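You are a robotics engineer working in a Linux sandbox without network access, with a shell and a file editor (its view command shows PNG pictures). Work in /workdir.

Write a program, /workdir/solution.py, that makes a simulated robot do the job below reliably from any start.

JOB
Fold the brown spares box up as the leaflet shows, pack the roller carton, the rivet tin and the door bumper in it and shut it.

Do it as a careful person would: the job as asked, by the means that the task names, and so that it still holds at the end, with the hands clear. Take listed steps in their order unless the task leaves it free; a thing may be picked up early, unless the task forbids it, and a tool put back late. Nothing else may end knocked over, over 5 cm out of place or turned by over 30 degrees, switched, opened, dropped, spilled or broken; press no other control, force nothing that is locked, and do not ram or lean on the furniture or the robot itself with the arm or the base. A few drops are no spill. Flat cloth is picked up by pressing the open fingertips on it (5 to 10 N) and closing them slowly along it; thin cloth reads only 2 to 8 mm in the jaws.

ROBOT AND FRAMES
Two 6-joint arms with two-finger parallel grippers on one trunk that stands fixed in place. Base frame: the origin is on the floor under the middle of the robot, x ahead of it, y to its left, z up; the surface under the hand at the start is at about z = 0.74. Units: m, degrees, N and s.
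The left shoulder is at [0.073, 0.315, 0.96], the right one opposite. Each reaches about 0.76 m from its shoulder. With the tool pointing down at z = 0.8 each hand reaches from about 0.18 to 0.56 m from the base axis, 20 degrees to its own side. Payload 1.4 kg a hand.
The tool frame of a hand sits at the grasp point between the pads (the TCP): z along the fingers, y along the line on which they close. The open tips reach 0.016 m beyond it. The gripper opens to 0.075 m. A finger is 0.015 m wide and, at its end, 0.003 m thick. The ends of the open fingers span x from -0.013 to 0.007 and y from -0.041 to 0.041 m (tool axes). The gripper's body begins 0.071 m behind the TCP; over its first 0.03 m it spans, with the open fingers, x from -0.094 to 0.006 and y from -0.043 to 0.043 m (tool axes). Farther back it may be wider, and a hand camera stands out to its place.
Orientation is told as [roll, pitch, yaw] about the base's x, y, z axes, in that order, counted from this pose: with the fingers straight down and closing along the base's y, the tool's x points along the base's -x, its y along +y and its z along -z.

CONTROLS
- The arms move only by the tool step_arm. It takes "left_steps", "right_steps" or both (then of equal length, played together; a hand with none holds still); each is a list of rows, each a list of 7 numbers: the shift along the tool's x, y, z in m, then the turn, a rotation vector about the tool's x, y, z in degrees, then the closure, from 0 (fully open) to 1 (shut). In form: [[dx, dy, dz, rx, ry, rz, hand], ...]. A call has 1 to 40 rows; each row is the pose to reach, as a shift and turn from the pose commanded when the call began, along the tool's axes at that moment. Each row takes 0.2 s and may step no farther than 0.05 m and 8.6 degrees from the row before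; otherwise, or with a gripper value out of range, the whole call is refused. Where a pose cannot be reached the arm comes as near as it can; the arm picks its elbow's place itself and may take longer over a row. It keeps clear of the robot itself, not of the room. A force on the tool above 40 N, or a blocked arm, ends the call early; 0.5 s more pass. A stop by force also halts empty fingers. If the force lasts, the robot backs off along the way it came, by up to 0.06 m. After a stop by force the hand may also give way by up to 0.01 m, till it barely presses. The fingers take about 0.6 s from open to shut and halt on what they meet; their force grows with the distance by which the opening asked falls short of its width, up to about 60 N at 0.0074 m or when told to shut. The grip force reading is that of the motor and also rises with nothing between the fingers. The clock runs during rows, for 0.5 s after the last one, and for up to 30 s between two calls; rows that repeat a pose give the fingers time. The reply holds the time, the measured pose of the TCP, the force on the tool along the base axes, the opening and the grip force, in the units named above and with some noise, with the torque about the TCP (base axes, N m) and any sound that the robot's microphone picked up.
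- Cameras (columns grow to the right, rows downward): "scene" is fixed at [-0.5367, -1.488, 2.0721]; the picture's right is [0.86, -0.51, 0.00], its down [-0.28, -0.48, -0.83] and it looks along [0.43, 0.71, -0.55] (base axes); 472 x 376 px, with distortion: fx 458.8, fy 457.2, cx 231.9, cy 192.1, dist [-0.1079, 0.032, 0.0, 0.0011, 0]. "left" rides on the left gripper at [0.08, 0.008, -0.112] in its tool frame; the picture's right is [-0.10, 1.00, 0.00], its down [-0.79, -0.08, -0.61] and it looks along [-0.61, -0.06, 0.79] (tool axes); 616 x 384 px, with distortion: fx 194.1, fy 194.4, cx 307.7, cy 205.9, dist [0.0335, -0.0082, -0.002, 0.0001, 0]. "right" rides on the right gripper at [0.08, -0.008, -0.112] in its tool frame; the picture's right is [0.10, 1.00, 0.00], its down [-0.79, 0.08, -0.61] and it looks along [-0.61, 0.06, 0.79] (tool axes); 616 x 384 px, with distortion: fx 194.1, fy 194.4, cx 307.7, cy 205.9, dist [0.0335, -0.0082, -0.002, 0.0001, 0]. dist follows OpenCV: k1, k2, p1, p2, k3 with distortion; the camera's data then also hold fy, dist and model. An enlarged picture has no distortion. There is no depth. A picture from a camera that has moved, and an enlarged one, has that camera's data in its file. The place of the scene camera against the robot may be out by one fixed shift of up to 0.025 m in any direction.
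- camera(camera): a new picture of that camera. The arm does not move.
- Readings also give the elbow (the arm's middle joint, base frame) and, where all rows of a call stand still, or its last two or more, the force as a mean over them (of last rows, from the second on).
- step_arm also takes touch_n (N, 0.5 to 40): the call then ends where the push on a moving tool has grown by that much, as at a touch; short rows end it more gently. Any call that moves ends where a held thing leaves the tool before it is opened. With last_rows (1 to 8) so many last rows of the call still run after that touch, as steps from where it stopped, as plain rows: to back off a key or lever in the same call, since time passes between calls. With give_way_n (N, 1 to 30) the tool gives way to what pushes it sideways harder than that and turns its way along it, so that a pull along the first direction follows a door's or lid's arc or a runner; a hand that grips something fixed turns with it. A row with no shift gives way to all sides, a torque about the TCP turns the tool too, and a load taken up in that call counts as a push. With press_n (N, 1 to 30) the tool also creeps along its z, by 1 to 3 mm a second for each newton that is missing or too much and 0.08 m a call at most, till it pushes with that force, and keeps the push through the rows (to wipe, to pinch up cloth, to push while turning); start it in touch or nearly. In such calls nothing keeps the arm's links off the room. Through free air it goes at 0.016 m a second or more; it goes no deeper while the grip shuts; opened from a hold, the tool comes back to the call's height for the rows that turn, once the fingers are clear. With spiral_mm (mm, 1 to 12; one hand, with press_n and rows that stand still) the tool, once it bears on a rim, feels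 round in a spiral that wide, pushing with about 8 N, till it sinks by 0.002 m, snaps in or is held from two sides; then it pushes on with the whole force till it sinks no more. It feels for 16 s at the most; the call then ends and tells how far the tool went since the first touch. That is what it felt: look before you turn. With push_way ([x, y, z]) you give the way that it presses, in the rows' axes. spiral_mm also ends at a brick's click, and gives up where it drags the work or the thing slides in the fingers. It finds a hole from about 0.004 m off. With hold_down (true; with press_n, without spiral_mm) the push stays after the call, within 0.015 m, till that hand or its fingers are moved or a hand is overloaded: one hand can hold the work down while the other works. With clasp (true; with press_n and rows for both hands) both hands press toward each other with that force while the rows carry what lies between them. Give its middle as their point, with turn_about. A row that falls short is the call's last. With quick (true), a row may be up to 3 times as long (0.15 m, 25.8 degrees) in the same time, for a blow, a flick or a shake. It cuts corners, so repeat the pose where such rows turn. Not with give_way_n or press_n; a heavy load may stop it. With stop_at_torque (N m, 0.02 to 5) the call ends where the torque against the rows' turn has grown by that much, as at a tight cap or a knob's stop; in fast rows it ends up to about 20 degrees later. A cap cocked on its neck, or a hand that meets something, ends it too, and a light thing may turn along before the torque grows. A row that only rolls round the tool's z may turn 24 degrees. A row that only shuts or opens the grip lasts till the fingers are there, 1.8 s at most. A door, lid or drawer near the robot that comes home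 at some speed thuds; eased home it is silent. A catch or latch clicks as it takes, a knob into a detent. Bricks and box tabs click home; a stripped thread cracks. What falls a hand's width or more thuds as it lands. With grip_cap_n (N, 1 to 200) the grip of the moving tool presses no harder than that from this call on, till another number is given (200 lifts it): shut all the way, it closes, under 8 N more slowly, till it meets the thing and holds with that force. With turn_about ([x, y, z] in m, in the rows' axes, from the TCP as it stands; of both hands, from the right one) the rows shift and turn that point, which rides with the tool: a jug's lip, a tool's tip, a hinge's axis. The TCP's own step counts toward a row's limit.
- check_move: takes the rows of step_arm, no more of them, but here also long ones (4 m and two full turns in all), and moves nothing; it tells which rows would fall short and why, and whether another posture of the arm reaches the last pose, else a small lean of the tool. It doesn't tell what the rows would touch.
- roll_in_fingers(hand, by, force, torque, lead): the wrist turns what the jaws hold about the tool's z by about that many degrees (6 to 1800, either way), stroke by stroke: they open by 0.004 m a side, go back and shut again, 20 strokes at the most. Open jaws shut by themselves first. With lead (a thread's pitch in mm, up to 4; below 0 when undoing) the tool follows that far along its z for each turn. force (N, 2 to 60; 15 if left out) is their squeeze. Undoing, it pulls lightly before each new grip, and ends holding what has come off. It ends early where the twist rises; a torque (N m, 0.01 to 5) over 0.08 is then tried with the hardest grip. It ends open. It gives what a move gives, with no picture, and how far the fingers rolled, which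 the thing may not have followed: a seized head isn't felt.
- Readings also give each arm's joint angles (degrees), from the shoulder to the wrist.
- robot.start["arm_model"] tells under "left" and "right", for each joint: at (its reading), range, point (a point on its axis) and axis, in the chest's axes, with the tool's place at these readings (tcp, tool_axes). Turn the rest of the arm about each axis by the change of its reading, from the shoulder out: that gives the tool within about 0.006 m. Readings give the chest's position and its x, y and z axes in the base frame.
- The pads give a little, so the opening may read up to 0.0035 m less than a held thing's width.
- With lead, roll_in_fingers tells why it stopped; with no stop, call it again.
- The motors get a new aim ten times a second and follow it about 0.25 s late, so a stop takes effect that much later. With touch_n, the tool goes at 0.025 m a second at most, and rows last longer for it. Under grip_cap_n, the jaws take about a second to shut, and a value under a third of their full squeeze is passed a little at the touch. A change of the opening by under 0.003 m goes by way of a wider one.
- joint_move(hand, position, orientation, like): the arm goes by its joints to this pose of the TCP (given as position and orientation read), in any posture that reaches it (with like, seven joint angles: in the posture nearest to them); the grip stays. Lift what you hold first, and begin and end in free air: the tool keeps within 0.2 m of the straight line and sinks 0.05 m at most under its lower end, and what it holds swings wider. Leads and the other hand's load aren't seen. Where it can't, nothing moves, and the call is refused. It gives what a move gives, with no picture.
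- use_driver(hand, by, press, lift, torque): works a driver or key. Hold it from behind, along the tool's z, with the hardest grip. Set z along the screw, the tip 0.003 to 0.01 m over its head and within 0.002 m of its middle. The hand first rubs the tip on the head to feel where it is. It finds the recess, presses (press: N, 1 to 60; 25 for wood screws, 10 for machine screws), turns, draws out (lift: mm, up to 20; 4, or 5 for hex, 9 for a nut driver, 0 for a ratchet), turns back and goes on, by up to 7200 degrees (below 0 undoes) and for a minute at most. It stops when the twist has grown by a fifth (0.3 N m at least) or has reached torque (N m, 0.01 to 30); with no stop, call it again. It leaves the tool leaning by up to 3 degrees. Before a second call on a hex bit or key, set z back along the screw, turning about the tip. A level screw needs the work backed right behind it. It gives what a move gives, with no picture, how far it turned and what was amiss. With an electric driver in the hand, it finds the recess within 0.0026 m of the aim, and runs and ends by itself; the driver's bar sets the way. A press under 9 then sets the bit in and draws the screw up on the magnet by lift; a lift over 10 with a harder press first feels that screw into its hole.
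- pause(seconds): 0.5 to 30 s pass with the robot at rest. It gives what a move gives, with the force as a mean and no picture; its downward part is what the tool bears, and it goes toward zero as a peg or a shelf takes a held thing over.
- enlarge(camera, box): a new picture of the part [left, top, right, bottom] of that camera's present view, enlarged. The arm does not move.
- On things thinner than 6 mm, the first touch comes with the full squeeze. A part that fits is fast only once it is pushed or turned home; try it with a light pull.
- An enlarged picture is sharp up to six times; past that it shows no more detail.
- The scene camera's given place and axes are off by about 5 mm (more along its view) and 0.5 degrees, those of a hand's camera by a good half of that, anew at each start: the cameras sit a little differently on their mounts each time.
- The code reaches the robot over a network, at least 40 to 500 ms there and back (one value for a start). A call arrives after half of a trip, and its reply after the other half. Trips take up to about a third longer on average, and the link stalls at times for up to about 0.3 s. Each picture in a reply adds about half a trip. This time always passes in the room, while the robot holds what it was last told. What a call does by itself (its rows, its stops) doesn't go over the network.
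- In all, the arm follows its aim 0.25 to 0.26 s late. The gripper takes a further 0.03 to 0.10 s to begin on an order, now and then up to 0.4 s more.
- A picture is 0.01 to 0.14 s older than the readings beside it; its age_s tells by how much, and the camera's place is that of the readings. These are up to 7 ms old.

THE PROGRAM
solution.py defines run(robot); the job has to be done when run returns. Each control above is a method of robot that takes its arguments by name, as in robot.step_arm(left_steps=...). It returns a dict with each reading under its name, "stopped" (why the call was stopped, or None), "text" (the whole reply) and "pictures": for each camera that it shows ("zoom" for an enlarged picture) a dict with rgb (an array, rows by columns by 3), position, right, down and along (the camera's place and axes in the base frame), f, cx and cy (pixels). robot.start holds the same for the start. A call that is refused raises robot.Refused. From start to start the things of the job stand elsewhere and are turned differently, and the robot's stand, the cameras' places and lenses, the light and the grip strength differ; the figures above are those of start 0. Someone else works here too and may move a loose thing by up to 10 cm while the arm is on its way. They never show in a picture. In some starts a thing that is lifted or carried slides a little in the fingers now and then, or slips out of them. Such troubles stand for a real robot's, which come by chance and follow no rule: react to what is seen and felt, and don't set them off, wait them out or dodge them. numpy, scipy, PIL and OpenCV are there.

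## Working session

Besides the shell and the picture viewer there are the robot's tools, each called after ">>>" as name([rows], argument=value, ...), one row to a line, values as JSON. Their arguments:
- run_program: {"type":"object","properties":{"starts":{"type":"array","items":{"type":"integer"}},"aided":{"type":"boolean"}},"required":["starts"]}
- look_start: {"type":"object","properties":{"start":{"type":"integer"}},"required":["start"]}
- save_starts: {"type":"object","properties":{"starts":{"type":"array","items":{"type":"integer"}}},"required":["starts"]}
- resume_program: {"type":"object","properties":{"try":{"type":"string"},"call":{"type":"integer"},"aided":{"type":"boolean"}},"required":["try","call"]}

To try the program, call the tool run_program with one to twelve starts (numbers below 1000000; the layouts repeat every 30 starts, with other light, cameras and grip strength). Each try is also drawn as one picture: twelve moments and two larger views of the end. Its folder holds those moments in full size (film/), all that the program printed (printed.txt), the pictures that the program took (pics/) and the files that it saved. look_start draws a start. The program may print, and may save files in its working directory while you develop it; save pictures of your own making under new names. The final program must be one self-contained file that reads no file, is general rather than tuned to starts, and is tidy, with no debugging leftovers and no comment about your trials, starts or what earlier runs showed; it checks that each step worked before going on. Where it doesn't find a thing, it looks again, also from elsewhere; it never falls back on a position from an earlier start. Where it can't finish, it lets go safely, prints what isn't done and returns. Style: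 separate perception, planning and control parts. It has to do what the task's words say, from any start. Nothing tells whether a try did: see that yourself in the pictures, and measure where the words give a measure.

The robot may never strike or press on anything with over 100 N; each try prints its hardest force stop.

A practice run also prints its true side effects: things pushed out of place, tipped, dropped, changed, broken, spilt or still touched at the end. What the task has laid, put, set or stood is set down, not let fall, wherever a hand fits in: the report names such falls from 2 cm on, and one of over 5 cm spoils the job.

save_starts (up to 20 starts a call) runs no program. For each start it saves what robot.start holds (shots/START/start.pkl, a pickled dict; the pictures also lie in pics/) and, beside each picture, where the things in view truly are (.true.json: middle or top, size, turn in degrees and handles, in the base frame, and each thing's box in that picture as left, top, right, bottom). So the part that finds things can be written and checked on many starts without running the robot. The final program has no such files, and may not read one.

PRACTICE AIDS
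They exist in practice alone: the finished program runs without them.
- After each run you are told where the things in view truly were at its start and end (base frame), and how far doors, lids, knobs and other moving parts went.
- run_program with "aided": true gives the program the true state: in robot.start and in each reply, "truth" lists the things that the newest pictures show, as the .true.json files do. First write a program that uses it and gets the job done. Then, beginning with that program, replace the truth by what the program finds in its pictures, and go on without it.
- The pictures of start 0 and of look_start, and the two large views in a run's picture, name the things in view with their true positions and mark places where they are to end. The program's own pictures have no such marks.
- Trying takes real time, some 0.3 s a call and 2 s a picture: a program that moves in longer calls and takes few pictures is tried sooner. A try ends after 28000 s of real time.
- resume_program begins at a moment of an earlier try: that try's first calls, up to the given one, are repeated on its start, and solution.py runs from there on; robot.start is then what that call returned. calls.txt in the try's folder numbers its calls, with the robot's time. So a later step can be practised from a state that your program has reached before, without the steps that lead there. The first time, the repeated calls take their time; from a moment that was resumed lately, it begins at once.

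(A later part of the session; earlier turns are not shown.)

```bash
cd /workdir && cat src/d_plan.py src/e_control.py
```

```text
from c_world import *  # build: drop
import itertools

# ======================================================================================
# Planning: attitudes of the hands, clearances and free ways
# ======================================================================================


class Trouble(Exception):
    """A step did not work."""


def attitude(azimuth, lean_x=0.0, lean_y=0.0):
    """Fingers down with their slanted edge towards the azimuth; the wrist leans to +x and +y."""
    return rot(Y * lean_x) @ rot(-X * lean_y) @ rot(Z * azimuth) @ DOWN


class Step:
    """A pose of a hand, with its opening, the force it exerts and the creases' angles by then."""

    def __init__(self, tool, opening=0.0, push=(0, 0, 0), speed=0.1, angles=None):
        self.tool, self.opening, self.speed = tool, opening, speed
        self.push, self.angles = np.asarray(push, float), angles or {}

    def within(self, frame):
        return Step(frame @ self.tool, self.opening, frame[:3, :3] @ self.push, self.speed,
                    self.angles)


def pushing(hand, joints, push):
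    """The joint aims at which the soft arm exerts this force."""
    if not push.any():
        return joints
    return joints + tip_jacobian(hand, joints) @ push / JOINT_STIFFNESS * (1 + GEAR_GIVE)


def told_balls(hand, joints, opening):
    return np.vstack([hand_balls(forward(hand, joints), opening), arm_balls(hand, joints)[4:]])


def gaps_to_box(world, balls, angles=None):
    frames = fold({**world.angles, **(angles or {})})
    gaps = np.full(len(balls), np.inf)
    for name, block in zip(PANELS, PANEL_BLOCKS):
        local = apply(inverse(world.box @ frames[name]), balls[:, :3])
        gaps = np.minimum(gaps, gaps_to_block(np.column_stack([local, balls[:, 3]]), block))
    return gaps


class Posture:
    """An arm's shape, both where it truly is and where its controller takes it to be."""

    def __init__(self, world, hand, joints, opening, push=np.zeros(3)):
        self.world, self.joints = world, joints
        self.aim = pushing(hand, joints, push)
        self.true = np.vstack([hand_balls(world.tool(hand, joints), opening),
                               arm_balls(hand, joints)[4:]])
        self.told = told_balls(hand, self.aim, opening)

    def rooms(self, angles=None, touching=False):
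        """How much is to spare in each respect. While touching, the fingertips do not count."""
        balls = self.true[self.true[:, 3] > 7 * MM] if touching else self.true
        platform = min(gaps_to_block(b, PLATFORM).min() for b in (self.true, self.told))
        bonus = 8 * MM * touching
        return {"joints": min(spare_travel(self.joints), spare_travel(self.aim)),
                "platform": platform - 5 * MM,
                "table": (balls[:, 2] - balls[:, 3]).min() - TABLE_Z + bonus,
                "box": gaps_to_box(self.world, balls, angles).min() + bonus,
                "things": self.world.gap_to_things(balls) + bonus}

    def gap_to(self, other):
        return min(gap_between(self.true, other.true), gap_between(self.told, other.told)) - 10 * MM


class Job:
    """What a hand is to do, as steps in the box's frame for any attitude of the hand.

    The attitude (azimuth, lean to x, lean to y) may differ from the liked one by up to the leeway.
    """

    def __init__(self, hand, steps_for, liked, leeway=(30, 14, 14)):
        self.hand, self.steps_for = hand, steps_for
        shares = [(0, -0.5, 0.5, -1, 1) if spare else (0,) for spare in leeway]
        shares = sorted(itertools.product(*shares), key=np.linalg.norm)
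        self.attitudes = np.array(liked) + np.array(shares) * leeway

    def options(self, world):
        for angles in self.attitudes:
            steps = [step.within(world.box) for step in self.steps_for(attitude(*angles))]
            steps = steps[::-max(1, len(steps) // 6)]
            postures = [Posture(world, self.hand, world.joints_for(self.hand, step.tool),
                                step.opening, step.push) for step in steps]
            room = min(min(posture.rooms(step.angles, touching=True).values())
                       for posture, step in zip(postures, steps))
            yield room, angles, postures


def choose_attitudes(world, *jobs, other=None, wanted=15 * MM):
    """The attitudes nearest to the liked ones that leave the wanted room, or else the most."""
    standing = [(np.inf, None, [other] if other else [])]
    seen = [[], [] if len(jobs) == 2 else standing]
    best, choice = -np.inf, None
    for options in itertools.zip_longest(*(job.options(world) for job in jobs)):
        for k, option in enumerate(options):
            if option is None or option[0] <= best:
                continue
            seen[k].append(option)
            for partner in seen[1 - k]:
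                room = min(option[0], partner[0])
                for a, b in itertools.product(option[2], partner[2]):
                    room = min(room, a.gap_to(b)) if room > best else room
                if room > best + MM:
                    best, choice = room, [option[1], partner[1]][::1 - 2 * k]
        if best >= wanted:
            break
    print("   attitudes", choice, round(best / MM))  # build: drop
    if best < -3 * MM:
        raise Trouble("the hands have no room to work")
    return [attitude(*angles) for angles in choice[:len(jobs)]]


def find_way(world, hand, start, goal, opening, other):
    """Joint angles to pass from start to goal through free air, or None."""
    def room(joints):
        posture = Posture(world, hand, joints, opening)
        return np.array([*posture.rooms().values(), posture.gap_to(other)])

    if room(goal)[-1] < 0:
        return None
    ends = [(joints, room(joints) - 2 * MM) for joints in (start, goal)]

    def clear(joints):
        needed = [spare + np.abs(joints - end).max() * 0.3 * MM for end, spare in ends]
        return (room(joints) > np.minimum(np.minimum(*needed), mm(4, 12, 25, 20, 20, 15))).all()

    def passes(a, b):
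        count = int(np.abs((b - a) * [1, 1, 1, 0.6, 0.5, 0.3]).max() / 2.5) + 1
        shares = sorted(np.arange(1, count) / count, key=lambda share: abs(share - 0.5))
        return all(clear(a + (b - a) * share) for share in shares)

    def stops(joints):
        tool = world.tool(hand, joints)
        aside = np.sign(ARM_BASE[hand][1]) * Y
        shifts = [Z * 0.05, Z * 0.12, (Z + aside) * 0.08, aside * 0.1, Z * 0.2, (Z + aside) * 0.16]
        return [world.joints_for(hand, pose(shift) @ tool) for shift in shifts]

    random = np.random.default_rng(0)
    fixed = [stop for pair in zip(stops(start), stops(goal)) for stop in pair] + [REST[hand]]
    drawn = [start + (goal - start) * random.uniform() + random.normal(0, 20, 6) for _ in range(120)]
    if passes(start, goal):
        return [goal]
    trees = [[[start]], [[goal]]]
    for stop in filter(clear, fixed + drawn):
        ways = [next((way + [stop] for way in tree[:8] if passes(way[-1], stop)), None)
                for tree in trees]
        if all(ways):
            return ways[0][1:] + ways[1][-2::-1]
        for tree, way in zip(trees, ways):
            tree += [way] if way else []
    return None


REST = {hand: backward(hand, pose([0.33, side * 0.3, 0.98], attitude(-side * 20)))
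        for hand, side in zip(HANDS, (1, -1))}
from d_plan import *  # build: drop

# ======================================================================================
# Control
# ======================================================================================


class Arm:
    """Turns true tool poses into rows for one arm, and keeps track of what it was told."""

    def __init__(self, hand, world, reading):
        self.hand, self.world = hand, world
        self.queue = []
        self.closure = 0.0
        self.read(reading)
        self.restart()

    def read(self, reading):
        turn = Rotation.from_euler("xyz", reading[self.hand + "_orientation"], degrees=True)
        self.reading = pose(reading[self.hand + "_position"], turn.as_matrix() @ DOWN)
        self.joints = backward(self.hand, self.reading)
        self.opening = reading[self.hand + "_opening"]
        self.force = np.array(reading[self.hand + "_wrist_force"])

    def restart(self):
        """Take up the command from where the arm stands."""
        self.told, self.aim_joints, self.lead = self.reading, self.joints, np.zeros(6)
        self.push = np.zeros(3)
        self.queue.clear()

    @property
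    def strain(self):
        """How far a load holds each joint off its aim."""
        return backward(self.hand, self.told) - self.lead * JOINT_FRICTION - self.joints

    @property
    def links(self):
        """The joint angles behind the gears, which give under a load."""
        return self.joints - self.strain * GEAR_GIVE

    @property
    def exerted(self):
        softness = tip_jacobian(self.hand, self.joints) / JOINT_STIFFNESS[:, None]
        return np.linalg.lstsq(softness, self.strain, rcond=None)[0]

    @property
    def tool(self):
        return self.world.tool(self.hand, self.links)

    @property
    def aim(self):
        return self.world.tool(self.hand, self.aim_joints)

    def _add(self, joints):
        if joint_margin(joints) < -3:
            raise Trouble(f"the {self.hand} arm cannot reach that far")
        self.lead = np.clip(self.lead + (joints - self.aim_joints) / 0.12, -1, 1)
        self.aim_joints = joints
        led = pushing(self.hand, joints, self.push) + self.lead * JOINT_FRICTION
        led = np.clip(led, *(JOINT_LIMITS + [0.5, -0.5]).T)
        last, target = self.queue[-1][0] if self.queue else self.told, forward(self.hand, led)
        count = self._rows(last, target, 0.048, 8.3)
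        self.queue += [(blend(last, target, (i + 1) / count), self.closure, self.push)
                       for i in range(count)]

    @staticmethod
    def _rows(a, b, shift, turn):
        change = inverse(a) @ b
        return max(1, int(np.ceil(max(np.linalg.norm(change[:3, 3]) / shift,
                                      np.linalg.norm(rotvec(change)) / turn))))

    def line(self, tool, speed=0.15, push=(0, 0, 0)):
        """Go straight to a pose; push is the force that the tips are to exert there."""
        start, old, new = self.aim, self.push, np.asarray(push, float)
        count = self._rows(start, pose((new - old) * 2 * MM) @ tool, speed * 0.2, 7.0)
        for i in range(count):
            self.push = old + (new - old) * (i + 1) / count
            self._add(self.world.joints_for(self.hand, blend(start, tool, (i + 1) / count)))
        return self

    def swing(self, joints):
        """Go by the joints, through free air."""
        start = self.aim_joints
        count = int(np.abs(joints - start).max() / 7) + 1
        for i in range(count):
            self._add(start + (joints - start) * (i + 1) / count)
        return self

    def follow(self, steps):
        for step in steps:
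            self.open(step.opening).line(step.tool, step.speed, step.push)
        return self

    def brace(self, worker, weight):
        """Keep bearing down, and meet the other hand's queued sideways push row by row."""
        for _, _, push in worker.queue[len(self.queue):]:
            self.push = np.append(-0.3 * push[:2], -weight)
            self._add(self.aim_joints)
        return self

    def wait(self, rows=1):
        for _ in range(rows):
            self._add(self.aim_joints)
        return self

    def open(self, width):
        self.closure = float(np.clip(1 - width / FULL_OPENING, 0, 1))
        return self

    def take_rows(self, count):
        batch, self.queue = self.queue[:count], self.queue[count:]
        batch += batch[-1:] * (count - len(batch))
        back, self.told = inverse(self.told), batch[-1][0]
        return [[*map(float, (back @ target)[:3, 3]), *map(float, rotvec(back @ target)), closure]
                for target, closure, _ in batch]


class Rig:
    """The robot: plays what the arms have queued and takes pictures."""

    def __init__(self, robot, world):
        self.robot, self.world = robot, world
        self.arms = {hand: Arm(hand, world, robot.start) for hand in HANDS}
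        self.text = ""

    def play(self, **options):
        self.text = ""
        while any(arm.queue for arm in self.arms.values()):
            busy = [arm for arm in self.arms.values() if arm.queue]
            count = min(40, max(len(arm.queue) for arm in busy))
            steps = {arm.hand + "_steps": arm.take_rows(count) for arm in busy}
            reply = self.robot.step_arm(**steps, **options)
            self.text += reply["text"]
            for arm in self.arms.values():
                arm.read(reply)
            short = [line for line in reply["text"].splitlines() if "out of reach" in line or "commanded pose is now" in line]
            if reply["stopped"] or short:
                for arm in self.arms.values() if reply["stopped"] else busy:
                    arm.restart()
                raise Trouble(f"a move was cut short ({reply['stopped'] or short[0]})")

    def travel(self, **steps):
        """Take one hand or both through free air to the poses of these steps."""
        goals = [(hand, self.world.joints_for(hand, step.tool), step.opening)
                 for hand, step in steps.items()]
        orders = list(itertools.permutations(goals))
        if len(goals) == 2:
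            orders += [((b[0], REST[b[0]], b[2]), a, b) for a, b in orders]
        for order in orders:
            ways = self._ways(order)
            if ways:
                for (hand, _, opening), way in zip(order, ways):
                    for joints in way:
                        self.arms[hand].open(opening).swing(joints)
                    self.play()
                return
        raise Trouble("there is no free way for the hands")

    def _ways(self, order):
        state = {hand: (arm.aim_joints, arm.opening, arm.push) for hand, arm in self.arms.items()}
        ways = []
        for hand, goal, opening in order:
            start, width, _ = state.pop(hand)
            (other, stance), = state.items()
            ways.append(find_way(self.world, hand, start, goal, max(width, opening),
                                 Posture(self.world, other, *stance)))
            if ways[-1] is None:
                return None
            state[hand] = (goal, opening, np.zeros(3))
        return ways

    def view(self, hand, reply=None):
        picture = (reply or self.robot.camera(camera=hand))["pictures"][hand]
        return View(picture, hand, {arm.hand: (arm.links, arm.opening) for arm in self.arms.values()})
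```

```bash
cd /workdir && cat dev.py prim.py stages.py dry.py solution.py
```

```text
"""experiment helpers (aided)"""
import sys,pickle
sys.path[:0]=['/workdir','/workdir/src']
from e_control import *
np.set_printoptions(precision=1,suppress=True,linewidth=170)
TN={'lid flap':'flap','inner wall':'inner','wall top':'top','front wall':'front','back wall':'back','lid':'lid'}
for w,t in(('left','+'),('right','-')):
    TN.update({w+' side':'side'+t,w+' lid wing':'wing'+t,w+' front ear':'front ear'+t,w+' back ear':'back ear'+t})
def true_state(truth,old=None):
    T={t['name'][17:]:t for t in truth if t['name'].startswith('brown')}
    A=dict(old or {});A.update({TN[k]:t['now'] for k,t in T.items() if k in TN});F=fold(A)
    def known(n):
        p=PANELS[n].parent
        return p=='floor' or (any(TN.get(k)==p for k in T) and known(p))
    a=[apply(F[TN[k]],PANELS[TN[k]].pivot) for k in T if k in TN and known(TN[k])];b=[T[k]['pivot'] for k in T if k in TN and known(TN[k])]
    if '' in T:a.append([0,0,0]);b.append(T['']['centre'])
    if len(a)<2:return None,A
    a=np.array(a)[:,:2]@[1,1j];b=np.array(b)[:,:2]@[1,1j]
    w=((b-b.mean())*np.conj(a-a.mean())).sum();w/=abs(w);c=b.mean()-w*a.mean()
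    return pose([c.real,c.imag,.74],rot(Z*np.degrees(np.angle(w)))),A
class W:
    def __init__(s,run=None,foot=.635):
        s.foot=foot;s.angles={};s.box=pose([.38,0,.74])
        if run:s.err,s.mount=pickle.load(open(f'/workdir/runs/{run}/W.pkl','rb'))
        else:s.err={h:ERROR_MEAN for h in HANDS}
    def tool(s,h,j): return true_pose(h,j,s.err[h])
    def joints_for(s,h,tool):
        nominal=tool
        for _ in range(3):
            j=backward(h,nominal);nominal=tool@inverse(s.tool(h,j))@forward(h,j)
        return backward(h,nominal)
    def gap_to_things(s,b): return ((s.foot-b[:,0])*cos(20)+(b[:,2]-.74)*sin(20)-b[:,3]).min()
def search(w,jobs,cap=.03,keep=40,show=3):
    """jobs: (hand, fn(R)->steps in box frame, azimuths, leans x, leans y)"""
    O=[]
    for h,fn,*grid in jobs:
        o=[]
        for c in itertools.product(*grid):
            st=[t.within(w.box) for t in fn(attitude(*c))];st=[st[i] for i in sorted(set(np.linspace(0,len(st)-1,7).round().astype(int)))]
            if min(joint_margin(backward(h,t.tool)) for t in st)<-5:continue
            P=[Posture(w,h,w.joints_for(h,t.tool),t.opening,t.push) for t in st];rs=[p.rooms(t.angles,True) for p,t in zip(P,st)];room={k:min(r[k] for r in rs) for k in rs[0]};o.append((min(room.values()),c,P,room))
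        o.sort(key=lambda x:-x[0]);O.append(o)
        if not o:print('none for',h);return
    f=lambda x:(x[1],{k[:2]:round(v*1000) for k,v in x[3].items()})
    if len(O)==1:
        for x in O[0][:show]:print(f(x))
        return
    O=[[x for x in o if x[0]>min(cap,o[0][0])-.015] for o in O];O=[o[::max(1,len(o)//keep)] for o in O]
    res=[]
    for a in O[0]:
        for b in O[1]:
            g=min(p.gap_to(b[2][-1]) for p in a[2]);res.append((min(g,a[0],b[0],cap)+.05*(min(g,.06)+a[0]+b[0]),g,a,b))
    res.sort(key=lambda x:-x[0])
    for _,g,a,b in res[:show]:print('gap',round(g*1000),f(a),f(b))
class Spy:
    def __init__(s,robot): s.robot=robot;s.start=robot.start;s.Refused=robot.Refused;s.last=robot.start;s.n=0
    def __getattr__(s,n):
        def f(**k):
            s.last=getattr(s.robot,n)(**k);s.n+=1
            open('texts.txt','a').write(f'--- {s.n} {n} {s.last.get("stopped")}\n'+s.last['text']+'\n')
            for l in s.last['text'].splitlines():
                if any(w in l for w in('click','thud','heard','sound')):print('  <<',l[:120],'>>')
            return s.last
        return f
ori=attitude
LOOKS=[((.33,.08,.93),(0,0,0)),((.36,.05,.86),(-90,0,15)),((.44,0,.85),(-130,0,15)),((.33,-.05,.83),(-20,-20,20)),((.28,.05,.81),(-60,5,0))]
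class Lab:
    def __init__(s,robot,load=None):
        s.robot=Spy(robot);s.shots=[];s.A={};s.gauge=np.eye(4);s.T=None
        if load:
            s.w,arms,s.A,s.gauge,s.T,n=pickle.load(open('/workdir/runs/'+load+'.pkl','rb'));s.rig=Rig(s.robot,s.w)
            if robot.start.get('clock',1)>0:s.rig.arms=arms;s.robot.n=n
            s.L,s.R=s.rig.arms.values();s.sync();return
        w=s.w=World();rig=s.rig=Rig(s.robot,w);s.L,s.R=rig.arms.values();V={}
        for h in HANDS:
            v=V[h]=rig.view(h,robot.start);w.mount[h],q=find_mount(v,inverse(rig.arms[h].reading)@v.told)
        F=sorted([(*find_blank(V[h],w.camera(V[h])),h) for h in HANDS],key=lambda f:-f[0]);w.place_box(F[0][1])
        for q,B,h in F:
            if q>.4:w.observe(V[h],inverse(w.camera(V[h]))@B)
        for h,k in zip(HANDS,(1,-1)):
            o=HANDS[k>0];rig.travel(**{o:Step(w.tool(o,REST[o]),.075)})
            for p,a in LOOKS:
                f=lambda R:[Step(inverse(w.box)@pose([p[0],w.box[1,3]+.02*k+p[1]*k,p[2]],R),.075)]
                R,=choose_attitudes(w,Job(h,f,np.multiply(a,[k,1,k])));rig.travel(**{h:f(R)[0].within(w.box)});s.look(h)
        s.peek();s.gauge=w.box@inverse(s.T);print('gauge',(w.box-s.T)[:3,3]*1000,rotvec(s.gauge));s.sync();s.save('cal')
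    def save(s,name):
        pickle.dump((s.w,s.rig.arms,s.A,s.gauge,s.T,s.robot.n),open(name+'.pkl','wb'));print('saved',name,'at call',s.robot.n)
    def look(s,h):
        a=s.rig.arms[h];v=s.rig.view(h);T=inverse(s.w.box)@a.tool;q=s.w.observe(v);print('  look',h[0],round(q,2),len(s.w.last[1]),(inverse(s.w.box)@a.tool-T)[:3,3]*1000);return v
    def peek(s):
        B,s.A=true_state(s.robot.last['truth'],s.A)
        if B is not None:s.T=s.gauge@B
    def sync(s):
        s.peek();s.B=s.T;s.w.place_box(s.T)
        for n,a in s.A.items():s.w.expect(n,a,.3)
    def run(s,a,steps): return a.follow([t.within(s.B) for t in steps])
    def goto(s,*pairs): s.rig.travel(**{a.hand:t.within(s.B) for a,t in zip(pairs[::2],pairs[1::2])})
    def snap(s,*hands):
        for h in hands or HANDS:
            v=s.rig.view(h);s.peek();s.shots.append((v,s.T,dict(s.A),pickle.dumps(s.w)))
        pickle.dump(s.shots,open('S.pkl','wb'))
    def at(s,p,R,tip=TIP): return s.B@pose(mm(*p)-R@tip,R)
    def go(s,tag=None,a=None,names=(),tip=TIP,**o):
        s.rig.play(**o);s.peek()
        if tag is None:return
        D=inverse(s.B)@s.T
        print(tag,'tip',(apply(inverse(s.T)@a.tool,tip)*1000).round(1),'f',(s.B[:3,:3].T@a.exerted).round(),'op',round(a.opening*1000),[s.A.get(n) for n in names],'box',(D[:2,3]*1000).round(),round(rotvec(D)[2]))
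from dev import *
CORNERS=np.array([mm(x,y,16) for x in(6,-5) for y in(-2,2)])
def tip_at(p,R,tip=TIP):
    "tip centre over p, lowest corner at p's height"
    low=((CORNERS-TIP)@R.T)[:,2].min()
    return pose(mm(*p)-R@tip-Z*low*.7,R)
def land(at,op=0.,h=30,f=3):
    "at(z) -> pose; gentle touch-down"
    return [Step(at(h),op),Step(at(12),op,speed=.08),Step(at(6),op,speed=.03),Step(at(0),op,speed=.016),Step(at(0),op,(0,0,-f),.016)]
def hold(p,R,push,op=0.,h=30):
    at=lambda z:tip_at((*p,2.8+z),R)
    return land(at,op,h)+[Step(at(0),op,push,.04)]
def side_fold(s,R,top,y=0,N=10,Ft=3.3):
    n='side'+'+-'[s<0];S=[Step(tip_at((s*153,y,25),R)),Step(tip_at((s*153,y,6),R)),Step(tip_at((s*150,y,0.3),R),speed=.02),Step(tip_at((s*146,y,0),R),0,(-s*N,0,-1),.02)]
    for a in [*range(8,int(top)-3,8),top]:
        r=np.interp(a,[50,90],[54.5,44]);rad=np.interp(a,[20,60,90],[N,2,0]);o=np.interp(a,[0,60],[1.4,4])
        e=np.array([s*cos(a),0,sin(a)]);t=np.array([-s*sin(a),0,cos(a)])
        S.append(Step(tip_at(np.array([s*91.5,y,1.4])+r*e-o*t,R),0,-rad*e+Ft*t,.05,{n:a}))
    return S
def drag(lab,goal):
    L,R=lab.L,lab.R
    H=[(L,hold((0,95),attitude(-60,-10,10),(0,0,-6),.06)),(R,hold((0,-170),attitude(40,-10,-10),(0,0,-6),.06))]
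    lab.goto(L,H[0][1][0],R,H[1][1][0])
    for a,S in H:lab.run(a,S[1:])
    lab.go();aim=lab.B
    for it in range(3):
        aim=goal@inverse(lab.B)@aim
        for a,S in H:a.follow([S[-1].within(aim)])
        lab.go();lab.sync();print('drag',lab.B[:2,3]*1000,rotvec(lab.B)[2].round(1))
        if np.linalg.norm((lab.B-goal)[:2,3])<.006:break
    for a,S in H:a.line(a.tool,.1).line(pose([0,0,.03])@a.aim)
    lab.go();lab.sync()
def off(a,h=.04): a.line(a.aim,.1).line(pose([0,0,h])@a.aim)
def side_push(s,R,a0,top,y=0):
    n='side'+'+-'[s<0]
    def at(a,back=0,up=0):
        r=np.interp(a,[50,90],[54.5,42]);o=np.interp(a,[0,60,160],[5,4,2])
        e=np.array([s*cos(a),0,sin(a)]);t=np.array([-s*sin(a),0,cos(a)])
        return tip_at(np.array([s*(91.5+back),y,1.4+up])+r*e-o*t,R)
    def f(a):
        e=np.array([s*cos(a),0,sin(a)]);t=np.array([-s*sin(a),0,cos(a)])
        return -np.interp(a,[20,60,90,130],[4,2,1.5,0])*e+np.interp(a-a0,[0,25],[0,3.6])*t
    S=[Step(at(a0,10,35)),Step(at(a0,10,8)),Step(at(a0,10),speed=.03),Step(at(a0),0,f(a0),.03)]
    for a in np.linspace(a0,top,int((top-a0)/8)+2)[1:]:S.append(Step(at(a),0,f(a),.06,{n:a}))
    rest=max(a0,top*.57-6)
    B=[Step(at(a),0,f(a)*(a-rest)/(top-rest),.08) for a in np.linspace(top,rest,7)[1:]]+[Step(at(rest,10)),Step(at(rest,10,40))]
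    return S,B
def pinch_steps(s,R,top,y=30,down=22):
    n='side'+'+-'[s<0];inner=76
    def P(ang,w=None,z=0):
        e=np.array([91.5+52.5*cos(ang)-inner,52.5*sin(ang)-2.8]);t=np.degrees(np.arctan2(e[1],e[0]));w=w or np.hypot(*e)
        return tip_at((s*(inner+w/2*cos(t)),y,2.8+w/2*sin(t)+z),rot(Y*-s*t)@R)
    F=lambda a:(0,0,-np.interp(a,[0,30],[down,10]))
    S=land(lambda z:P(0,75,z),.075)+[Step(P(0,75),.075,F(0),.04)]+[Step(P(0),0,F(0),.03)]*5
    S+=[Step(P(a),0,F(a),.05,{n:a}) for a in np.linspace(0,top,8)[1:]]
    F=F(30)
    return S,[Step(P(top*.8),0,F),Step(P(top*.6),0,F),Step(P(top*.5),.075,F)]+[Step(P(top*.4,75),.075,F)]*2+[Step(P(top*.4,75,2),.075,speed=.08),Step(P(top*.4,75,50),.075)]
def ear_steps(s,e,R,top,z=24):
    "s: side, e: +1 front / -1 back. D inward from the wall, v outward along y from the hinge; finger A's pad at D"
    n=('front','back')[e<0]+' ear'+'+-'[s<0]
    def st(D,v,op,a=0,up=0,speed=.07,f=0):
        return Step(tip_at((s*(91.5-D+op/2),e*(73+v),z+up),R),op*MM,f*np.array([-s*cos(a),-e*sin(a),0]),speed,{n:a})
    S=[st(-25,48,0,up=55),st(-25,48,0),st(-6,48,0)]
    for a in range(15,121,15):S.append(st(40*sin(a)-5*cos(a),40*cos(a)+12,np.interp(a,[15,75],[0,56]),a,f=1.2))
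    D=60*sin(top)+1.4;v=60*cos(top)+8
    S+=[st(D+4,-25,50,130),st(D,v,D+1.4,top),st(D,v,D+1.4,top),st(D,v,D+1.4,top)]
    B=[st(D+4,-25,56,130)]+[st(40*sin(a),40*cos(a)+12,56,a) for a in(120,100,80,65)]+[st(36,29,56,65,55)]
    return S,B
def park(lab,a): lab.rig.travel(**{a.hand:Step(lab.w.tool(a.hand,REST[a.hand]),.075)})
def ear_twist(s,e,R,side0,a0,top,slack=0,lag=0,side=80):
    "R: attitude with closing axis along x for an upright side and a straight ear; the hand starts turned by slack"
    n=('front','back')[e<0]+' ear'+'+-'[s<0];m='side'+'+-'[s<0]
    def st(sd,a,op,up=0,speed=.08):
        A={n:a,m:sd};p=apply(fold(A)[n],mm(s*(91.5+27+up),e*(73+40),1.4))
        return Step(tip_at(p/MM,rot(Y*s*(90-side))@rot(Z*s*e*np.clip(a,slack,top-lag))@R),op*MM,speed=speed,angles=A)
    S=[st(side0,a0,45,50),st(side0,a0,45)]
    for a in np.linspace(a0,top,int((top-a0)/7)+2):S.append(st(np.interp(a-a0,[0,20],[side0,side]),a,1.5+.6*max(0,slack-a,a-top+lag)))
    rest=.61*top-6;S+=S[-1:]*25
    B=[st(side,a,1.5+.55*max(0,a-top+lag)) for a in np.linspace(top,rest,6)]+[st(side0,rest,30)]*2+[st(side0,rest,30,50)]
    return S,B
def strip(R,path,contact,x=0):
    "push the front strip: path rows (front,top,inner,y on the inner panel,radial N,normal N)"
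    S=[]
    for f,t,i,y,N,Ft in path:
        A=dict(front=f,top=t,inner=i);F=fold(A)['inner']
        S.append(Step(tip_at(apply(F,mm(x,y,contact))/MM,R),0,F[:3,:3]@[0,-N,Ft],.06,A))
    return S
def dense(rows,n=4):
    rows=np.array(rows,float);return [rows[0]]+[r for a,b in zip(rows,rows[1:]) for r in np.linspace(a,b,n+1)[1:]]
def roll(path,az=0,x=0,lx=0):
    "rows: front, top, inner, contact y on the flat inner panel, force along, force normal, lean, opening (<0: hug the front wall)"
    S=[]
    for f,t,i,y,N,Ft,lean,op,hug in path:
        A=dict(front=f,top=t,inner=i);F=fold(A)['inner'];R=attitude(az,lx,lean)
        p=apply(F,mm(x,y,0))/MM+[0,2*max(0,sin(f+t+i)),0]
        op=min(op,(78+hug-p[1])/cos(lean)) if hug<90 else op
        S.append(Step(pose(p*MM-R@(TIP-Y*op*MM/2),R),op*MM,F[:3,:3]@[0,-N,Ft],.05,A))
    return S
def pinch2(n,width,R,top,along=0,down=21,d=15):
    P=PANELS[n];o=P.outward;base=P.pivot/MM*[1,1,0]+np.abs(P.axis)*along
    def T(ang,w=None,z=0):
        e=np.array([d+width*cos(ang),width*sin(ang)-2.8]);t=np.degrees(np.arctan2(e[1],e[0]));w=w or np.hypot(*e)
        return tip_at(base+o*(w/2*cos(t)-d)+Z*(2.8+w/2*sin(t)+z),rot(P.axis*t)@R)
    F=(0,0,-down);w=d+width+9;op=w*MM
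    S=land(lambda z:T(0,w,z),op)+[Step(T(0,w),op,F,.04)]+[Step(T(0),0,F,.03)]*5
    S+=[Step(T(a),0,F,.05,{n:a}) for a in np.linspace(0,top,8)[1:]];S+=S[-1:]*10
    return S,[Step(T(top,w),op,F,.03)]*2+[Step(T(top,w,2),op,speed=.08),Step(T(top,w,20),op),Step(T(top*.3,w,50),op)]
def two_tips(rows,x=0,n=4,speed=.05):
    "rows: yA,zA,lean,opening,fy,fz"
    S=[]
    for y,z,lean,op,fy,fz in dense(rows,n)[1:]:
        R=attitude(0,0,lean);S.append(Step(pose(mm(x,y,z)-R@(TIP-Y*op*MM/2),R),op*MM,(0,fy,fz),speed))
    return S
def onp(f,t,i,r):
    return tuple((apply(fold(dict(front=f,top=t,inner=i))['inner'],mm(0,136.3+r,0))/MM+[0,2*max(0,sin(f+t+i)),0])[1:])
def span(a,zB,yB=78):
    d=np.array([yB-a[0],a[1]-zB]);return (*a,np.degrees(np.arctan2(d[1],d[0])),np.hypot(*d))
from prim import *
FN=['front','top','inner','front ear+','front ear-','side+','side-']
def edges(lab):
    L,R=lab.L,lab.R
    for P,H,n,w,att,top,al,d in((L,R,'inner',49.7,(0,-3,0),44,0,11),(L,R,'side-',52.5,(-90,0,10),30,30,14),(R,L,'side+',52.5,(90,0,-8),28,-30,14),(R,L,'flap',45,(0,-3,0),34,0,14)):
        if n in('inner','side+'):park(lab,H)
        S,B=pinch2(n,w,attitude(*att),top,al,20,d)
        lab.goto(P,S[0]);lab.look(P.hand);lab.sync();lab.run(P,S[1:]);lab.go('pinch',P,[n],grip_cap_n=14);lab.run(P,B);lab.go('rel',P,[n]);lab.sync();lab.snap(P.hand)
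    lab.save('edges')
def sides(lab):
    L,R=lab.L,lab.R
    for s,P,H,k,RP,RH in((1,R,L,-1,(75,-8,-25),(50,-5,5)),(-1,L,R,1,(-90,12,25),(10,0,-15))):
        n='side'+'+-'[s<0]
        HS=hold((-s*30,-65*k),attitude(*RH),(0,0,-18),.06,70)
        S,B=side_push(s,attitude(*RP),lab.A[n],140,15*k)
        lab.goto(H,HS[0],P,S[0]);lab.run(H,HS[1:]);lab.go();lab.snap(P.hand)
        lab.run(P,S).wait(35);H.brace(P,18);lab.go()
        lab.run(P,B);H.brace(P,18);lab.go('rest',P,[n]);lab.sync()
        off(H,.07);lab.go();lab.snap()
    lab.save('sides')
def ears(lab,top=135):
    L,R=lab.L,lab.R
    for e,P,H in((-1,R,L),(1,L,R)):
        HS=hold((0,-165 if e>0 else 100),attitude(e*10,-10,-e*15),(0,0,-16),0,70)
        lab.goto(H,HS[0],P,Step(lab.w.tool(P.hand,REST[P.hand]),.075).within(inverse(lab.B)));lab.run(H,HS[1:]);lab.go()
        for s,az,sl,ly in((1,-90,0,15),(-1,90,30,12)):
            n=[('front','back')[e<0]+' ear'+'+-'[s<0],'side'+'+-'[s<0]]
            S,B=ear_twist(s,e,attitude(az*e,0,ly*e),lab.A[n[1]] or 80,0,top,sl)
            lab.goto(P,S[0]);lab.snap(P.hand)
            lab.run(P,S[1:]+B);lab.go('rest',P,n,grip_cap_n=200)
            lab.sync();lab.snap(P.hand)
        off(H,.07);lab.go()
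    lab.save('ears')
def lift(lab):
    L,R=lab.L,lab.R;n=FN
    HS=hold((-10,-45),attitude(0,-12,-25),(0,0,-16),0,70);RP=attitude(0,0,15);i0=lab.A['inner']+lab.A['top'];z=max(0,52*sin(i0)-8)
    S=[Step(tip_at((0,196,35),RP)),Step(tip_at((0,196,z+6),RP)),Step(tip_at((0,196,z),RP),speed=.03),Step(tip_at((0,186,z),RP),0,(0,-3,0),.03)]
    lab.goto(R,HS[0],L,S[0]);lab.run(R,HS[1:]);lab.go();lab.run(L,S[1:])
    lab.run(L,two_tips([(186,z,15,0,-3,0),(*onp(10,12,12,47),15,0,-3,1),(*onp(30,15,15,46),18,0,-2.5,1),(*onp(55,15,15,45),22,36,-2,0),(*onp(80,16,15,45),22,36,-2,-.5)]))
    R.brace(L,16);lab.go();lab.snap('left');lab.go('up',L,n);lab.save('up')
    assert lab.A['front']>40 or not lab.robot.last['truth']
def rollin(lab):
    L,R=lab.L,lab.R;n=FN
    P=[(*onp(80,16,15,45),22,36,-2,-.5),(*onp(90,25,25,44),22,36,-2,-4),(*onp(88,42,25,42),15,36,-1,-4),(*onp(88,60,20,41),5,36,-1,-6),(*onp(88,88,6,41),-3,36,-2,-18),None,
       (*onp(88,75,25,41),-8,50,-1,-4),(*span(onp(88,75,30,40),30,80),-1,-4),(*span(onp(90,80,50,40),22),-6,-4),(*span(onp(90,85,70,39),19),-8,-4),(*span(onp(90,90,80,38),17),-8,-4),(67.8,16,0,10.2,-7,-6),(69,14,0,7,-6,-8)]
    P=[p or P[k-1] for k,p in enumerate(P)]
    for a,b in zip(P,P[1:]):
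        lab.run(L,two_tips([a,b]));L.wait(30*(a==b));R.brace(L,16);lab.go(np.round(b[:4]),L,n,TIP-Y*b[3]*MM/2)
    lab.snap();L.open(.04).wait(3);off(L,.07);lab.go('rel',L,n);off(R,.07);lab.go();lab.save('inner')
"""kinematic dry run of an experiment script: python dry.py [start]"""
import sys,runpy,os
sys.path.insert(0,'/workdir')
from dev import *
import dev
class Mock:
    class Refused(Exception):pass
    def __init__(s,n):
        s.start=pickle.load(open(f'/workdir/shots/{n}/start.pkl','rb'));s.start['truth']=[];s.r=dict(s.start,text='',stopped=None);s.n=0
        s.T={h:Arm(h,None,s.start).reading for h in HANDS};s.op={h:.075 for h in HANDS}
    def step_arm(s,**k):
        s.n+=1;base=dict(s.T);hs=[h for h in HANDS if h+'_steps' in k];worst={}
        for i in range(len(k[hs[0]+'_steps'])):
            for h in hs:
                r=k[h+'_steps'][i];s.T[h]=base[h]@pose(r[:3],rot(r[3:6]));s.op[h]=(1-r[6])*.075
            b={h:told_balls(h,backward(h,s.T[h]),s.op[h]) for h in HANDS}
            for key,v in[('arms',gap_between(*b.values())-.015)]+[('plat '+h,gaps_to_block(b[h],PLATFORM).min()) for h in hs]+[('joint '+h,spare_travel(backward(h,s.T[h]))+.005) for h in hs]:
                if v<worst.get(key,(.015,))[0]:worst[key]=(v,i+1)
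        if worst:print('   !! call',s.n,{k:(round(v*1000)+15*(k=='arms'),i) for k,(v,i) in worst.items()},file=sys.stderr)
        for h in hs:
            s.r[h+'_position']=s.T[h][:3,3];s.r[h+'_orientation']=Rotation.from_matrix(s.T[h][:3,:3]@DOWN).as_euler('xyz',degrees=True);s.r[h+'_opening']=s.op[h]
        return dict(s.r)
    def camera(s,**k):return s.start
    def check_move(s,**k):return dict(s.r)
    pause=check_move
def peek(s):
    s.T=eval(os.environ.get("BOX","pose([.384,-.029,.74],rot(Z*1.5))"))
    for n in CREASES:s.A.setdefault(n,0)
Lab.peek=peek
World.observe=lambda s,v,g=None:(setattr(s,'last',(0,[])),1)[1]
os.chdir('/tmp');out=sys.stdout
class F:
    def write(s,t):
        if any(w in t for w in('reach','way','room','attit')):out.write(t+'\n')
    def flush(s):pass
if '-v' not in sys.argv:sys.stdout=F()
runpy.run_path('/workdir/solution.py')['run'](Mock(24))
import sys
sys.path.insert(0,'/workdir')
from stages import *
def run(robot):
    lab=Lab(robot,load='025_start24/drag')
    edges(lab);sides(lab);ears(lab);lift(lab);rollin(lab)
```

```bash
cd /workdir
ls pics start0/pics runs | head -100; ls runs/036_start24 runs/036_start24/*/ | head -80; cat shots/24/pics/*scene.true.json | head -c 5000
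```

```text
pics:

runs:
002_start7
004_start7
005_start7
006_start9
007_start24
007_start7
008_start24
009_start24
010_start24
011_start24
012_start24
013_start24
014_start24
015_start24
016_start24
017_start24
018_start24
019_start24
020_start24
021_start24
022_start24
023_start24
024_start24
025_start24
026_start24
027_start24
028_start24
029_start24
030_start24
031_start24
032_start24
033_start24
034_start24
035_start24
036_start24

start0/pics:
000_left.json
000_left.png
000_right.json
000_right.png
000_scene.json
000_scene.png
runs/036_start24:
S.pkl
calls.txt
ears.pkl
edges.pkl
film
film.png
inner.pkl
pics
printed.txt
sides.pkl
solution.py
texts.txt
up.pkl

runs/036_start24/film/:
00_13s.png
01_37s.png
02_53s.png
03_80s.png
04_95s.png
05_118s.png
06_136s.png
07_161s.png
08_181s.png
09_220s.png
10_253s.png
11_296s.png

runs/036_start24/pics/:
014_left.json
014_left.png
018_left.json
018_left.png
021_left.json
021_left.png
025_left.json
025_left.png
029_right.json
029_right.png
033_right.json
033_right.png
036_right.json
036_right.png
040_right.json
040_right.png
046_right.json
046_right.png
053_left.json
053_left.png
054_right.json
054_right.png
060_left.json
060_left.png
067_left.json
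067_left.png
068_right.json
068_right.png
075_right.json
075_right.png
079_right.json
079_right.png
082_right.json
082_right.png
086_right.json
086_right.png
093_left.json
093_left.png
097_left.json
097_left.png
099_left.json
099_left.png
103_left.json
103_left.png
110_left.json
110_left.png
125_left.json
125_left.png
126_right.json
126_right.png
{"time_s": 0.0, "things": [{"name": "brown spares box", "centre": [0.443, 0.001, 0.741], "size": [0.183, 0.153, 0.003], "yaw": -176.0, "tilt": 0, "foot_top_z": [0.74, 0.743], "box": [195, 173, 269, 222]}, {"name": "roller carton", "centre": [0.434, 0.289, 0.751], "size": [0.075, 0.048, 0.022], "yaw": -118.0, "tilt": 0, "foot_top_z": [0.74, 0.762], "box": [197, 132, 214, 150]}, {"name": "brown spares box inside", "top": [0.443, 0.0, 0.743], "size": [0.156, 0.116], "yaw": -176.0}, {"name": "rivet tin", "centre": [0.554, 0.323, 0.75], "size": [0.046, 0.046, 0.02], "yaw": -109.0, "tilt": 0, "foot_top_z": [0.74, 0.761], "box": [228, 124, 241, 135]}, {"name": "door bumper", "centre": [0.408, -0.417, 0.75], "size": [0.06, 0.026, 0.021], "yaw": 85.0, "tilt": 0, "foot_top_z": [0.74, 0.761], "box": [262, 311, 283, 342]}, {"name": "brown spares box right front ear", "centre": [0.319, 0.096, 0.741], "handles": [[0.322, 0.119, 0.741]], "moves": "turns", "axis": [1.0, 0.07, 0.0], "pivot": [0.32, 0.067, 0.741], "now": -0.0, "shut_open": [90.0, 0.0], "box": [176, 176, 195, 191]}, {"name": "brown spares box wall top", "centre": [0.435, 0.134, 0.741], "moves": "turns", "axis": [1.0, 0.07, 0.0], "pivot": [0.435, 0.131, 0.741], "now": -0.0, "shut_open": [90.0, 0.0], "box": [191, 162, 242, 176]}, {"name": "brown spares box inner wall", "centre": [0.433, 0.164, 0.741], "handles": [[0.432, 0.182, 0.741]], "moves": "turns", "axis": [1.0, 0.07, 0.0], "pivot":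 [0.434, 0.137, 0.741], "now": -0.0, "shut_open": [90.0, 0.0], "box": [187, 153, 241, 174]}, {"name": "brown spares box front wall", "centre": [0.437, 0.104, 0.741], "moves": "turns", "axis": [1.0, 0.07, 0.0], "pivot": [0.438, 0.078, 0.741], "now": -0.0, "shut_open": [90.0, 0.0], "box": [190, 163, 249, 187]}, {"name": "brown spares box right side", "centre": [0.325, -0.006, 0.741], "moves": "turns", "axis": [-0.07, 1.0, 0.0], "pivot": [0.352, -0.005, 0.741], "now": 0.0, "shut_open": [90.0, 0.0], "box": [179, 188, 211, 227]}, {"name": "brown spares box right back ear", "centre": [0.332, -0.109, 0.741], "handles": [[0.338, -0.131, 0.741]], "moves": "turns", "axis": [-1.0, -0.07, 0.0], "pivot": [0.33, -0.08, 0.741], "now": 0.0, "shut_open": [90.0, 0.0], "box": [193, 221, 216, 242]}, {"name": "brown spares box right lid wing", "centre": [0.35, -0.21, 0.741], "handles": [[0.334, -0.223, 0.741]], "moves": "turns", "axis": [-0.07, 1.0, 0.0], "pivot": [0.37, -0.205, 0.741], "now": 0.0, "shut_open": [90.0, 0.0], "box": [209, 237, 236, 278]}, {"name": "brown spares box back wall", "centre": [0.45, -0.102, 0.741], "moves": "turns", "axis": [-1.0, -0.07, 0.0], "pivot": [0.448, -0.075, 0.741], "now": -0.0, "shut_open": [90.0, 0.0], "box": [211, 205, 278, 236]}, {"name": "brown spares box left front ear", "centre": [0.554, 0.111, 0.741], "handles": [[0.542, 0.133, 0.741]], "moves": "turns", "axis": [1.0, 0.07, 0.0], "pivot": [0.557, 0.082, 0.741], "now": -0.0, "shut_open": [90.0, 0.0], "box": [243, 159, 264, 173]}, {"name": "brown spares box lid", "centre": [0.457, -0.2, 0.741], "moves": "turns", "axis": [-1.0, -0.07, 0.0], "pivot": [0.452, -0.128, 0.741], "now": 0.0, "shut_open": [90.0, 0.0], "box": [219, 218, 301, 279]}, {"name": "brown spares box left side", "centre": [0.561, 0.009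, 0.741], "moves": "turns", "axis": [0.07, -1.0, 0.0], "pivot": [0.535, 0.007, 0.741], "now": 0.0, "shut_open": [90.0, 0.0], "box": [250, 170, 285, 205]}]}
```

View /workdir/start0/pics/000_right.png

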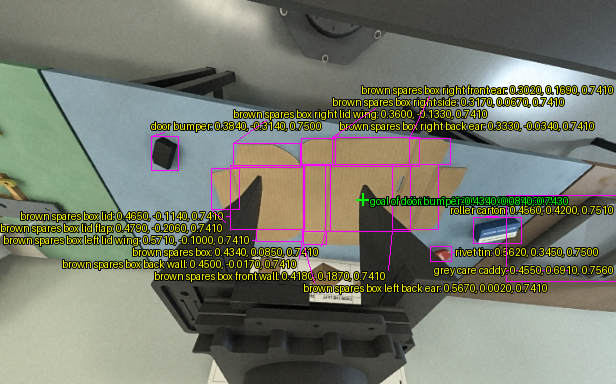

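```bash
cd /workdir && ls runs/002_start7/pics runs/004_start7/pics runs/005_start7/pics runs/006_start9/pics | head -80; cat runs/036_start24/printed.txt | tail -30; cat runs/031_start24/printed.txt | tail -30; cat runs/031_start24/solution.py
```

```text
runs/002_start7/pics:
000_left.json
000_left.png
000_right.json
000_right.png
000_scene.json
000_scene.png
001_zoom.json
001_zoom.png
002_zoom.json
002_zoom.png
003_zoom.json
003_zoom.png
004_zoom.json
004_zoom.png
005_zoom.json
005_zoom.png
006_zoom.json
006_zoom.png
007_zoom.json
007_zoom.png
008_zoom.json
008_zoom.png

runs/004_start7/pics:
000_left.json
000_left.png
000_right.json
000_right.png
000_scene.json
000_scene.png

runs/005_start7/pics:
000_left.json
000_left.png
000_right.json
000_right.png
000_scene.json
000_scene.png
002_scene.json
002_scene.png
003_zoom.json
003_zoom.png
004_zoom.json
004_zoom.png
005_zoom.json
005_zoom.png
006_zoom.json
006_zoom.png
007_zoom.json
007_zoom.png
008_zoom.json
008_zoom.png
009_zoom.json
009_zoom.png
010_right.json
010_right.png
012_left.json
012_left.png

runs/006_start9/pics:
000_left.json
000_left.png
000_right.json
000_right.png
000_scene.json
000_scene.png
001_zoom.json
001_zoom.png
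002_zoom.json
002_zoom.png
003_zoom.json
003_zoom.png
004_zoom.json
004_zoom.png
005_zoom.json
005_zoom.png
008_zoom.json
008_zoom.png
011_zoom.json
pinch tip [107.9 -29.8  15.6] f [ -1.  -0. -20.] op 65 [28.6] box [ 2. -0.] 0
rel tip [110.2 -31.6  54.1] f [-0. -0.  1.] op 75 [9.8] box [ 2. -0.] 0
  look r 0.83 173 [-4.5  0.2  0.1]
pinch tip [  -1.5 -283.8   15.4] f [  0.   0. -20.] op 55 [33.9] box [ 0. -4.] 0
rel tip [  -1.  -288.3   54.5] f [-0.  0.  1.] op 68 [13.3] box [ 0. -4.] 0
saved edges at call 28
rest tip [122.7  -6.5  82.8] f [-0. -1.  1.] op 0 [79.8] box [-6. -3.] -3
rest tip [-118.5   16.8   85. ] f [0. 0. 1.] op 0 [79.1] box [0. 0.] 0
saved sides at call 48
rest tip [ 65.6 -83.2  81. ] f [-0. -0.  1.] op 30 [77.5, 79.8] box [0. 0.] 0
rest tip [-67.8 -83.3  85.1] f [-0.  0. -0.] op 30 [77.5, 78.6] box [-0. -0.] 0
rest tip [65.4 83.6 80.7] f [ 0. -0.  1.] op 30 [78.1, 80.3] box [-0.  0.] 0
rest tip [-67.1  84.2  82.4] f [0. 0. 1.] op 30 [78.1, 79.2] box [-1.  1.] 0
saved ears at call 76
up tip [-1.5 87.3 94.6] f [-0. -1.  1.] op 36 [82.5, 10.8, 18.5, 87.5, 87.4, 76.7, 76.0] box [ 0. -0.] 0
saved up at call 81
[42. 90. 22. 36.] tip [-1.  40.9 88.5] f [-0. -1. -3.] op 36 [93.2, 18.9, 27.2, 103.5, 102.8, 76.6, 76.0] box [ 0. -0.] 0
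[37. 78. 15. 36.] tip [-0.8 33.4 78.5] f [ 0.  0. -3.] op 36 [93.3, 30.4, 30.0, 103.8, 103.1, 76.6, 76.0] box [ 0. -0.] 0
[33. 68.  5. 36.] tip [-0.8 30.1 71.1] f [ 0. -0. -7.] op 36 [93.4, 28.1, 43.7, 104.1, 104.2, 76.8, 76.8] box [ 0. -0.] 0
[30. 54. -3. 36.] tip [-1.4 29.6 63.8] f [  1.  -2. -21.] op 35 [92.9, 15.5, 68.9, 102.1, 102.1, 77.3, 77.3] box [ 0. -0.] 0
[30. 54. -3. 36.] tip [-1.  28.7 59.9] f [  0.  -2. -20.] op 36 [92.6, 25.0, 64.6, 103.9, 104.0, 79.5, 79.5] box [ 0. -0.] 0
[31. 52. -8. 50.] tip [-1.2 33.  56.1] f [ 0. -1. -6.] op 50 [78.3, 18.8, 47.2, 86.8, 86.8, 79.7, 79.6] box [-0. -0.] 0
[32. 48. 21. 51.] tip [-2.3 49.3 37.8] f [-0. -3. -3.] op 51 [59.4, 12.9, 36.6, 80.7, 80.6, 77.6, 77.4] box [-0. -0.] 0
[38. 31. 12. 41.] tip [-5.5 41.7 23.6] f [ 0. -5. -2.] op 42 [80.1, 12.4, 36.2, 86.6, 86.6, 75.9, 75.6] box [-0. -0.] 0
[51. 20.  2. 27.] tip [-4.9 51.7 17.3] f [ 0. -8. -3.] op 35 [85.1, -0.9, 52.3, 88.2, 88.1, 75.9, 75.5] box [ 0. -0.] 0
[61. 17. -1. 17.] tip [-4.7 56.2 17. ] f [ 0. -7. -4.] op 35 [86.4, -1.0, 52.1, 88.5, 88.5, 75.9, 75.5] box [ 0. -0.] 0
[68. 16.  0. 10.] tip [-4.  59.5 17.8] f [ 0. -6. -6.] op 35 [85.5, -1.2, 52.0, 88.3, 88.2, 75.9, 75.5] box [ 0. -0.] 0
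[69 14  0  7] tip [-4.2 61.  17.4] f [ 0. -6. -9.] op 35 [85.3, -1.2, 51.9, 88.2, 88.2, 75.9, 75.5] box [ 0. -0.] 0
rel tip [-2.7 75.1 80.7] f [ 0. -0.  1.] op 40 [65.6, 9.6, 36.6, 81.9, 81.7, 75.6, 75.2] box [-0. -1.] 0
saved inner at call 97
  look l 0.83 127 [-1.7 -1.5  0.7]
pinch tip [ -2.2 147.8  15.9] f [  1.   0. -20.] op 64 [-0.1, 15.0, 16.6, 89.2, 77.6, 81.1, 79.5] box [-0.  3.] 0
rel tip [ -0.2 165.9  56.1] f [ 0. -0.  1.] op 75 [-0.3, 1.2, 2.9, 78.2, 77.4, 81.1, 79.5] box [ 0. -4.] 0
touch tip [ -1.7 186.3   0.7] f [ 0. -3. -0.] op 0 [-0.0, 0.9, 2.8, 78.2, 77.4, 81.1, 79.5] box [-0.  0.] 0
(10, 6, 20) tip [ -1.8 179.   36.4] f [ 0. -3.  1.] op 0 [10.4, 9.9, 10.6, 78.2, 77.4, 81.1, 79.5] box [0. 0.] 0
(30, 9, 24) tip [ -2.  160.4  67.6] f [ 0. -3.  1.] op 0 [26.9, 13.1, 13.5, 78.2, 77.4, 81.1, 79.5] box [-0.  0.] 0
(60, 9, 26) tip [ -2.8 134.5  82.5] f [ 0. -2. -0.] op 60 [55.1, 22.8, 15.5, 80.4, 79.4, 79.5, 78.0] box [0. 0.] 0
(84, 9, 28) tip [-2.5 90.1 83.8] f [ 0. -1. -1.] op 60 [85.3, 18.7, 12.3, 88.3, 88.2, 77.8, 76.0] box [0. 0.] 0
(88, 25, 32) tip [-2.5 71.4 75.2] f [ 0. -1. -5.] op 60 [92.0, 25.8, 19.3, 98.2, 97.3, 77.8, 76.4] box [-0.  0.] 0
(90, 45, 32) tip [-2.4 60.3 61.5] f [ 0.  1. -5.] op 60 [92.7, 40.9, 26.7, 103.4, 103.4, 78.6, 78.6] box [0. 0.] 0
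(90, 65, 32) tip [-2.6 57.3 54.4] f [ 1. -0. -7.] op 55 [92.3, 35.7, 49.3, 102.5, 102.6, 80.0, 80.0] box [0. 0.] 0
saved front at call 123
(90, 78, 32) tip [-1.9 53.5 50.6] f [ 1.  0. -9.] op 47 [92.0, 34.4, 58.1, 101.9, 102.0, 81.0, 81.0] box [-0.  0.] 0
(90, 90, 35) tip [-2.3 53.9 49.4] f [  1.   1. -10.] op 42 [91.7, 27.5, 70.7, 100.1, 100.2, 81.4, 81.4] box [0. 0.] 0
(90, 90, 55) tip [-2.3 60.5 42.4] f [ 1. -0. -8.] op 30 [90.7, 27.8, 94.3, 92.4, 92.4, 82.9, 82.9] box [0. 0.] 0
(90, 90, 75) tip [-2.7 64.5 40.9] f [ 1. -1. -8.] op 23 [89.0, 28.0, 106.8, 89.5, 89.5, 83.7, 83.7] box [0. 0.] 0
(90, 90, 90) tip [-2.2 67.3 40.3] f [ 1. -0. -8.] op 18 [89.4, 31.1, 113.9, 89.5, 89.5, 84.9, 84.9] box [0. 0.] 0
(90, 90, 90) tip [-2.5 69.1 40.2] f [ 1. -1. -8.] op 14 [89.7, 37.9, 118.7, 89.5, 89.5, 86.2, 86.2] box [0. 0.] 0
rel tip [-1.5 72.2 84. ] f [0. 0. 1.] op 40 [52.0, 19.4, 68.6, 81.4, 79.8, 82.3, 80.2] box [0. 0.] 0
{'back ear-': 77.7, 'side-': 80.0, 'wing-': 0.1, 'front ear-': 79.7, 'back': 0.0, 'lid': -0.0, 'front': 51.8, 'top': 19.4, 'inner': 68.4, 'flap': 0.1, 'back ear+': 76.8, 'front ear+': 81.3, 'side+': 82.2, 'wing+': 0.2}
saved inner at call 135
import sys
sys.path.insert(0,'/workdir')
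from stages import *
def run(robot):
    lab=Lab(robot,load='030_start24/ears')
    front(lab);inner(lab)
```

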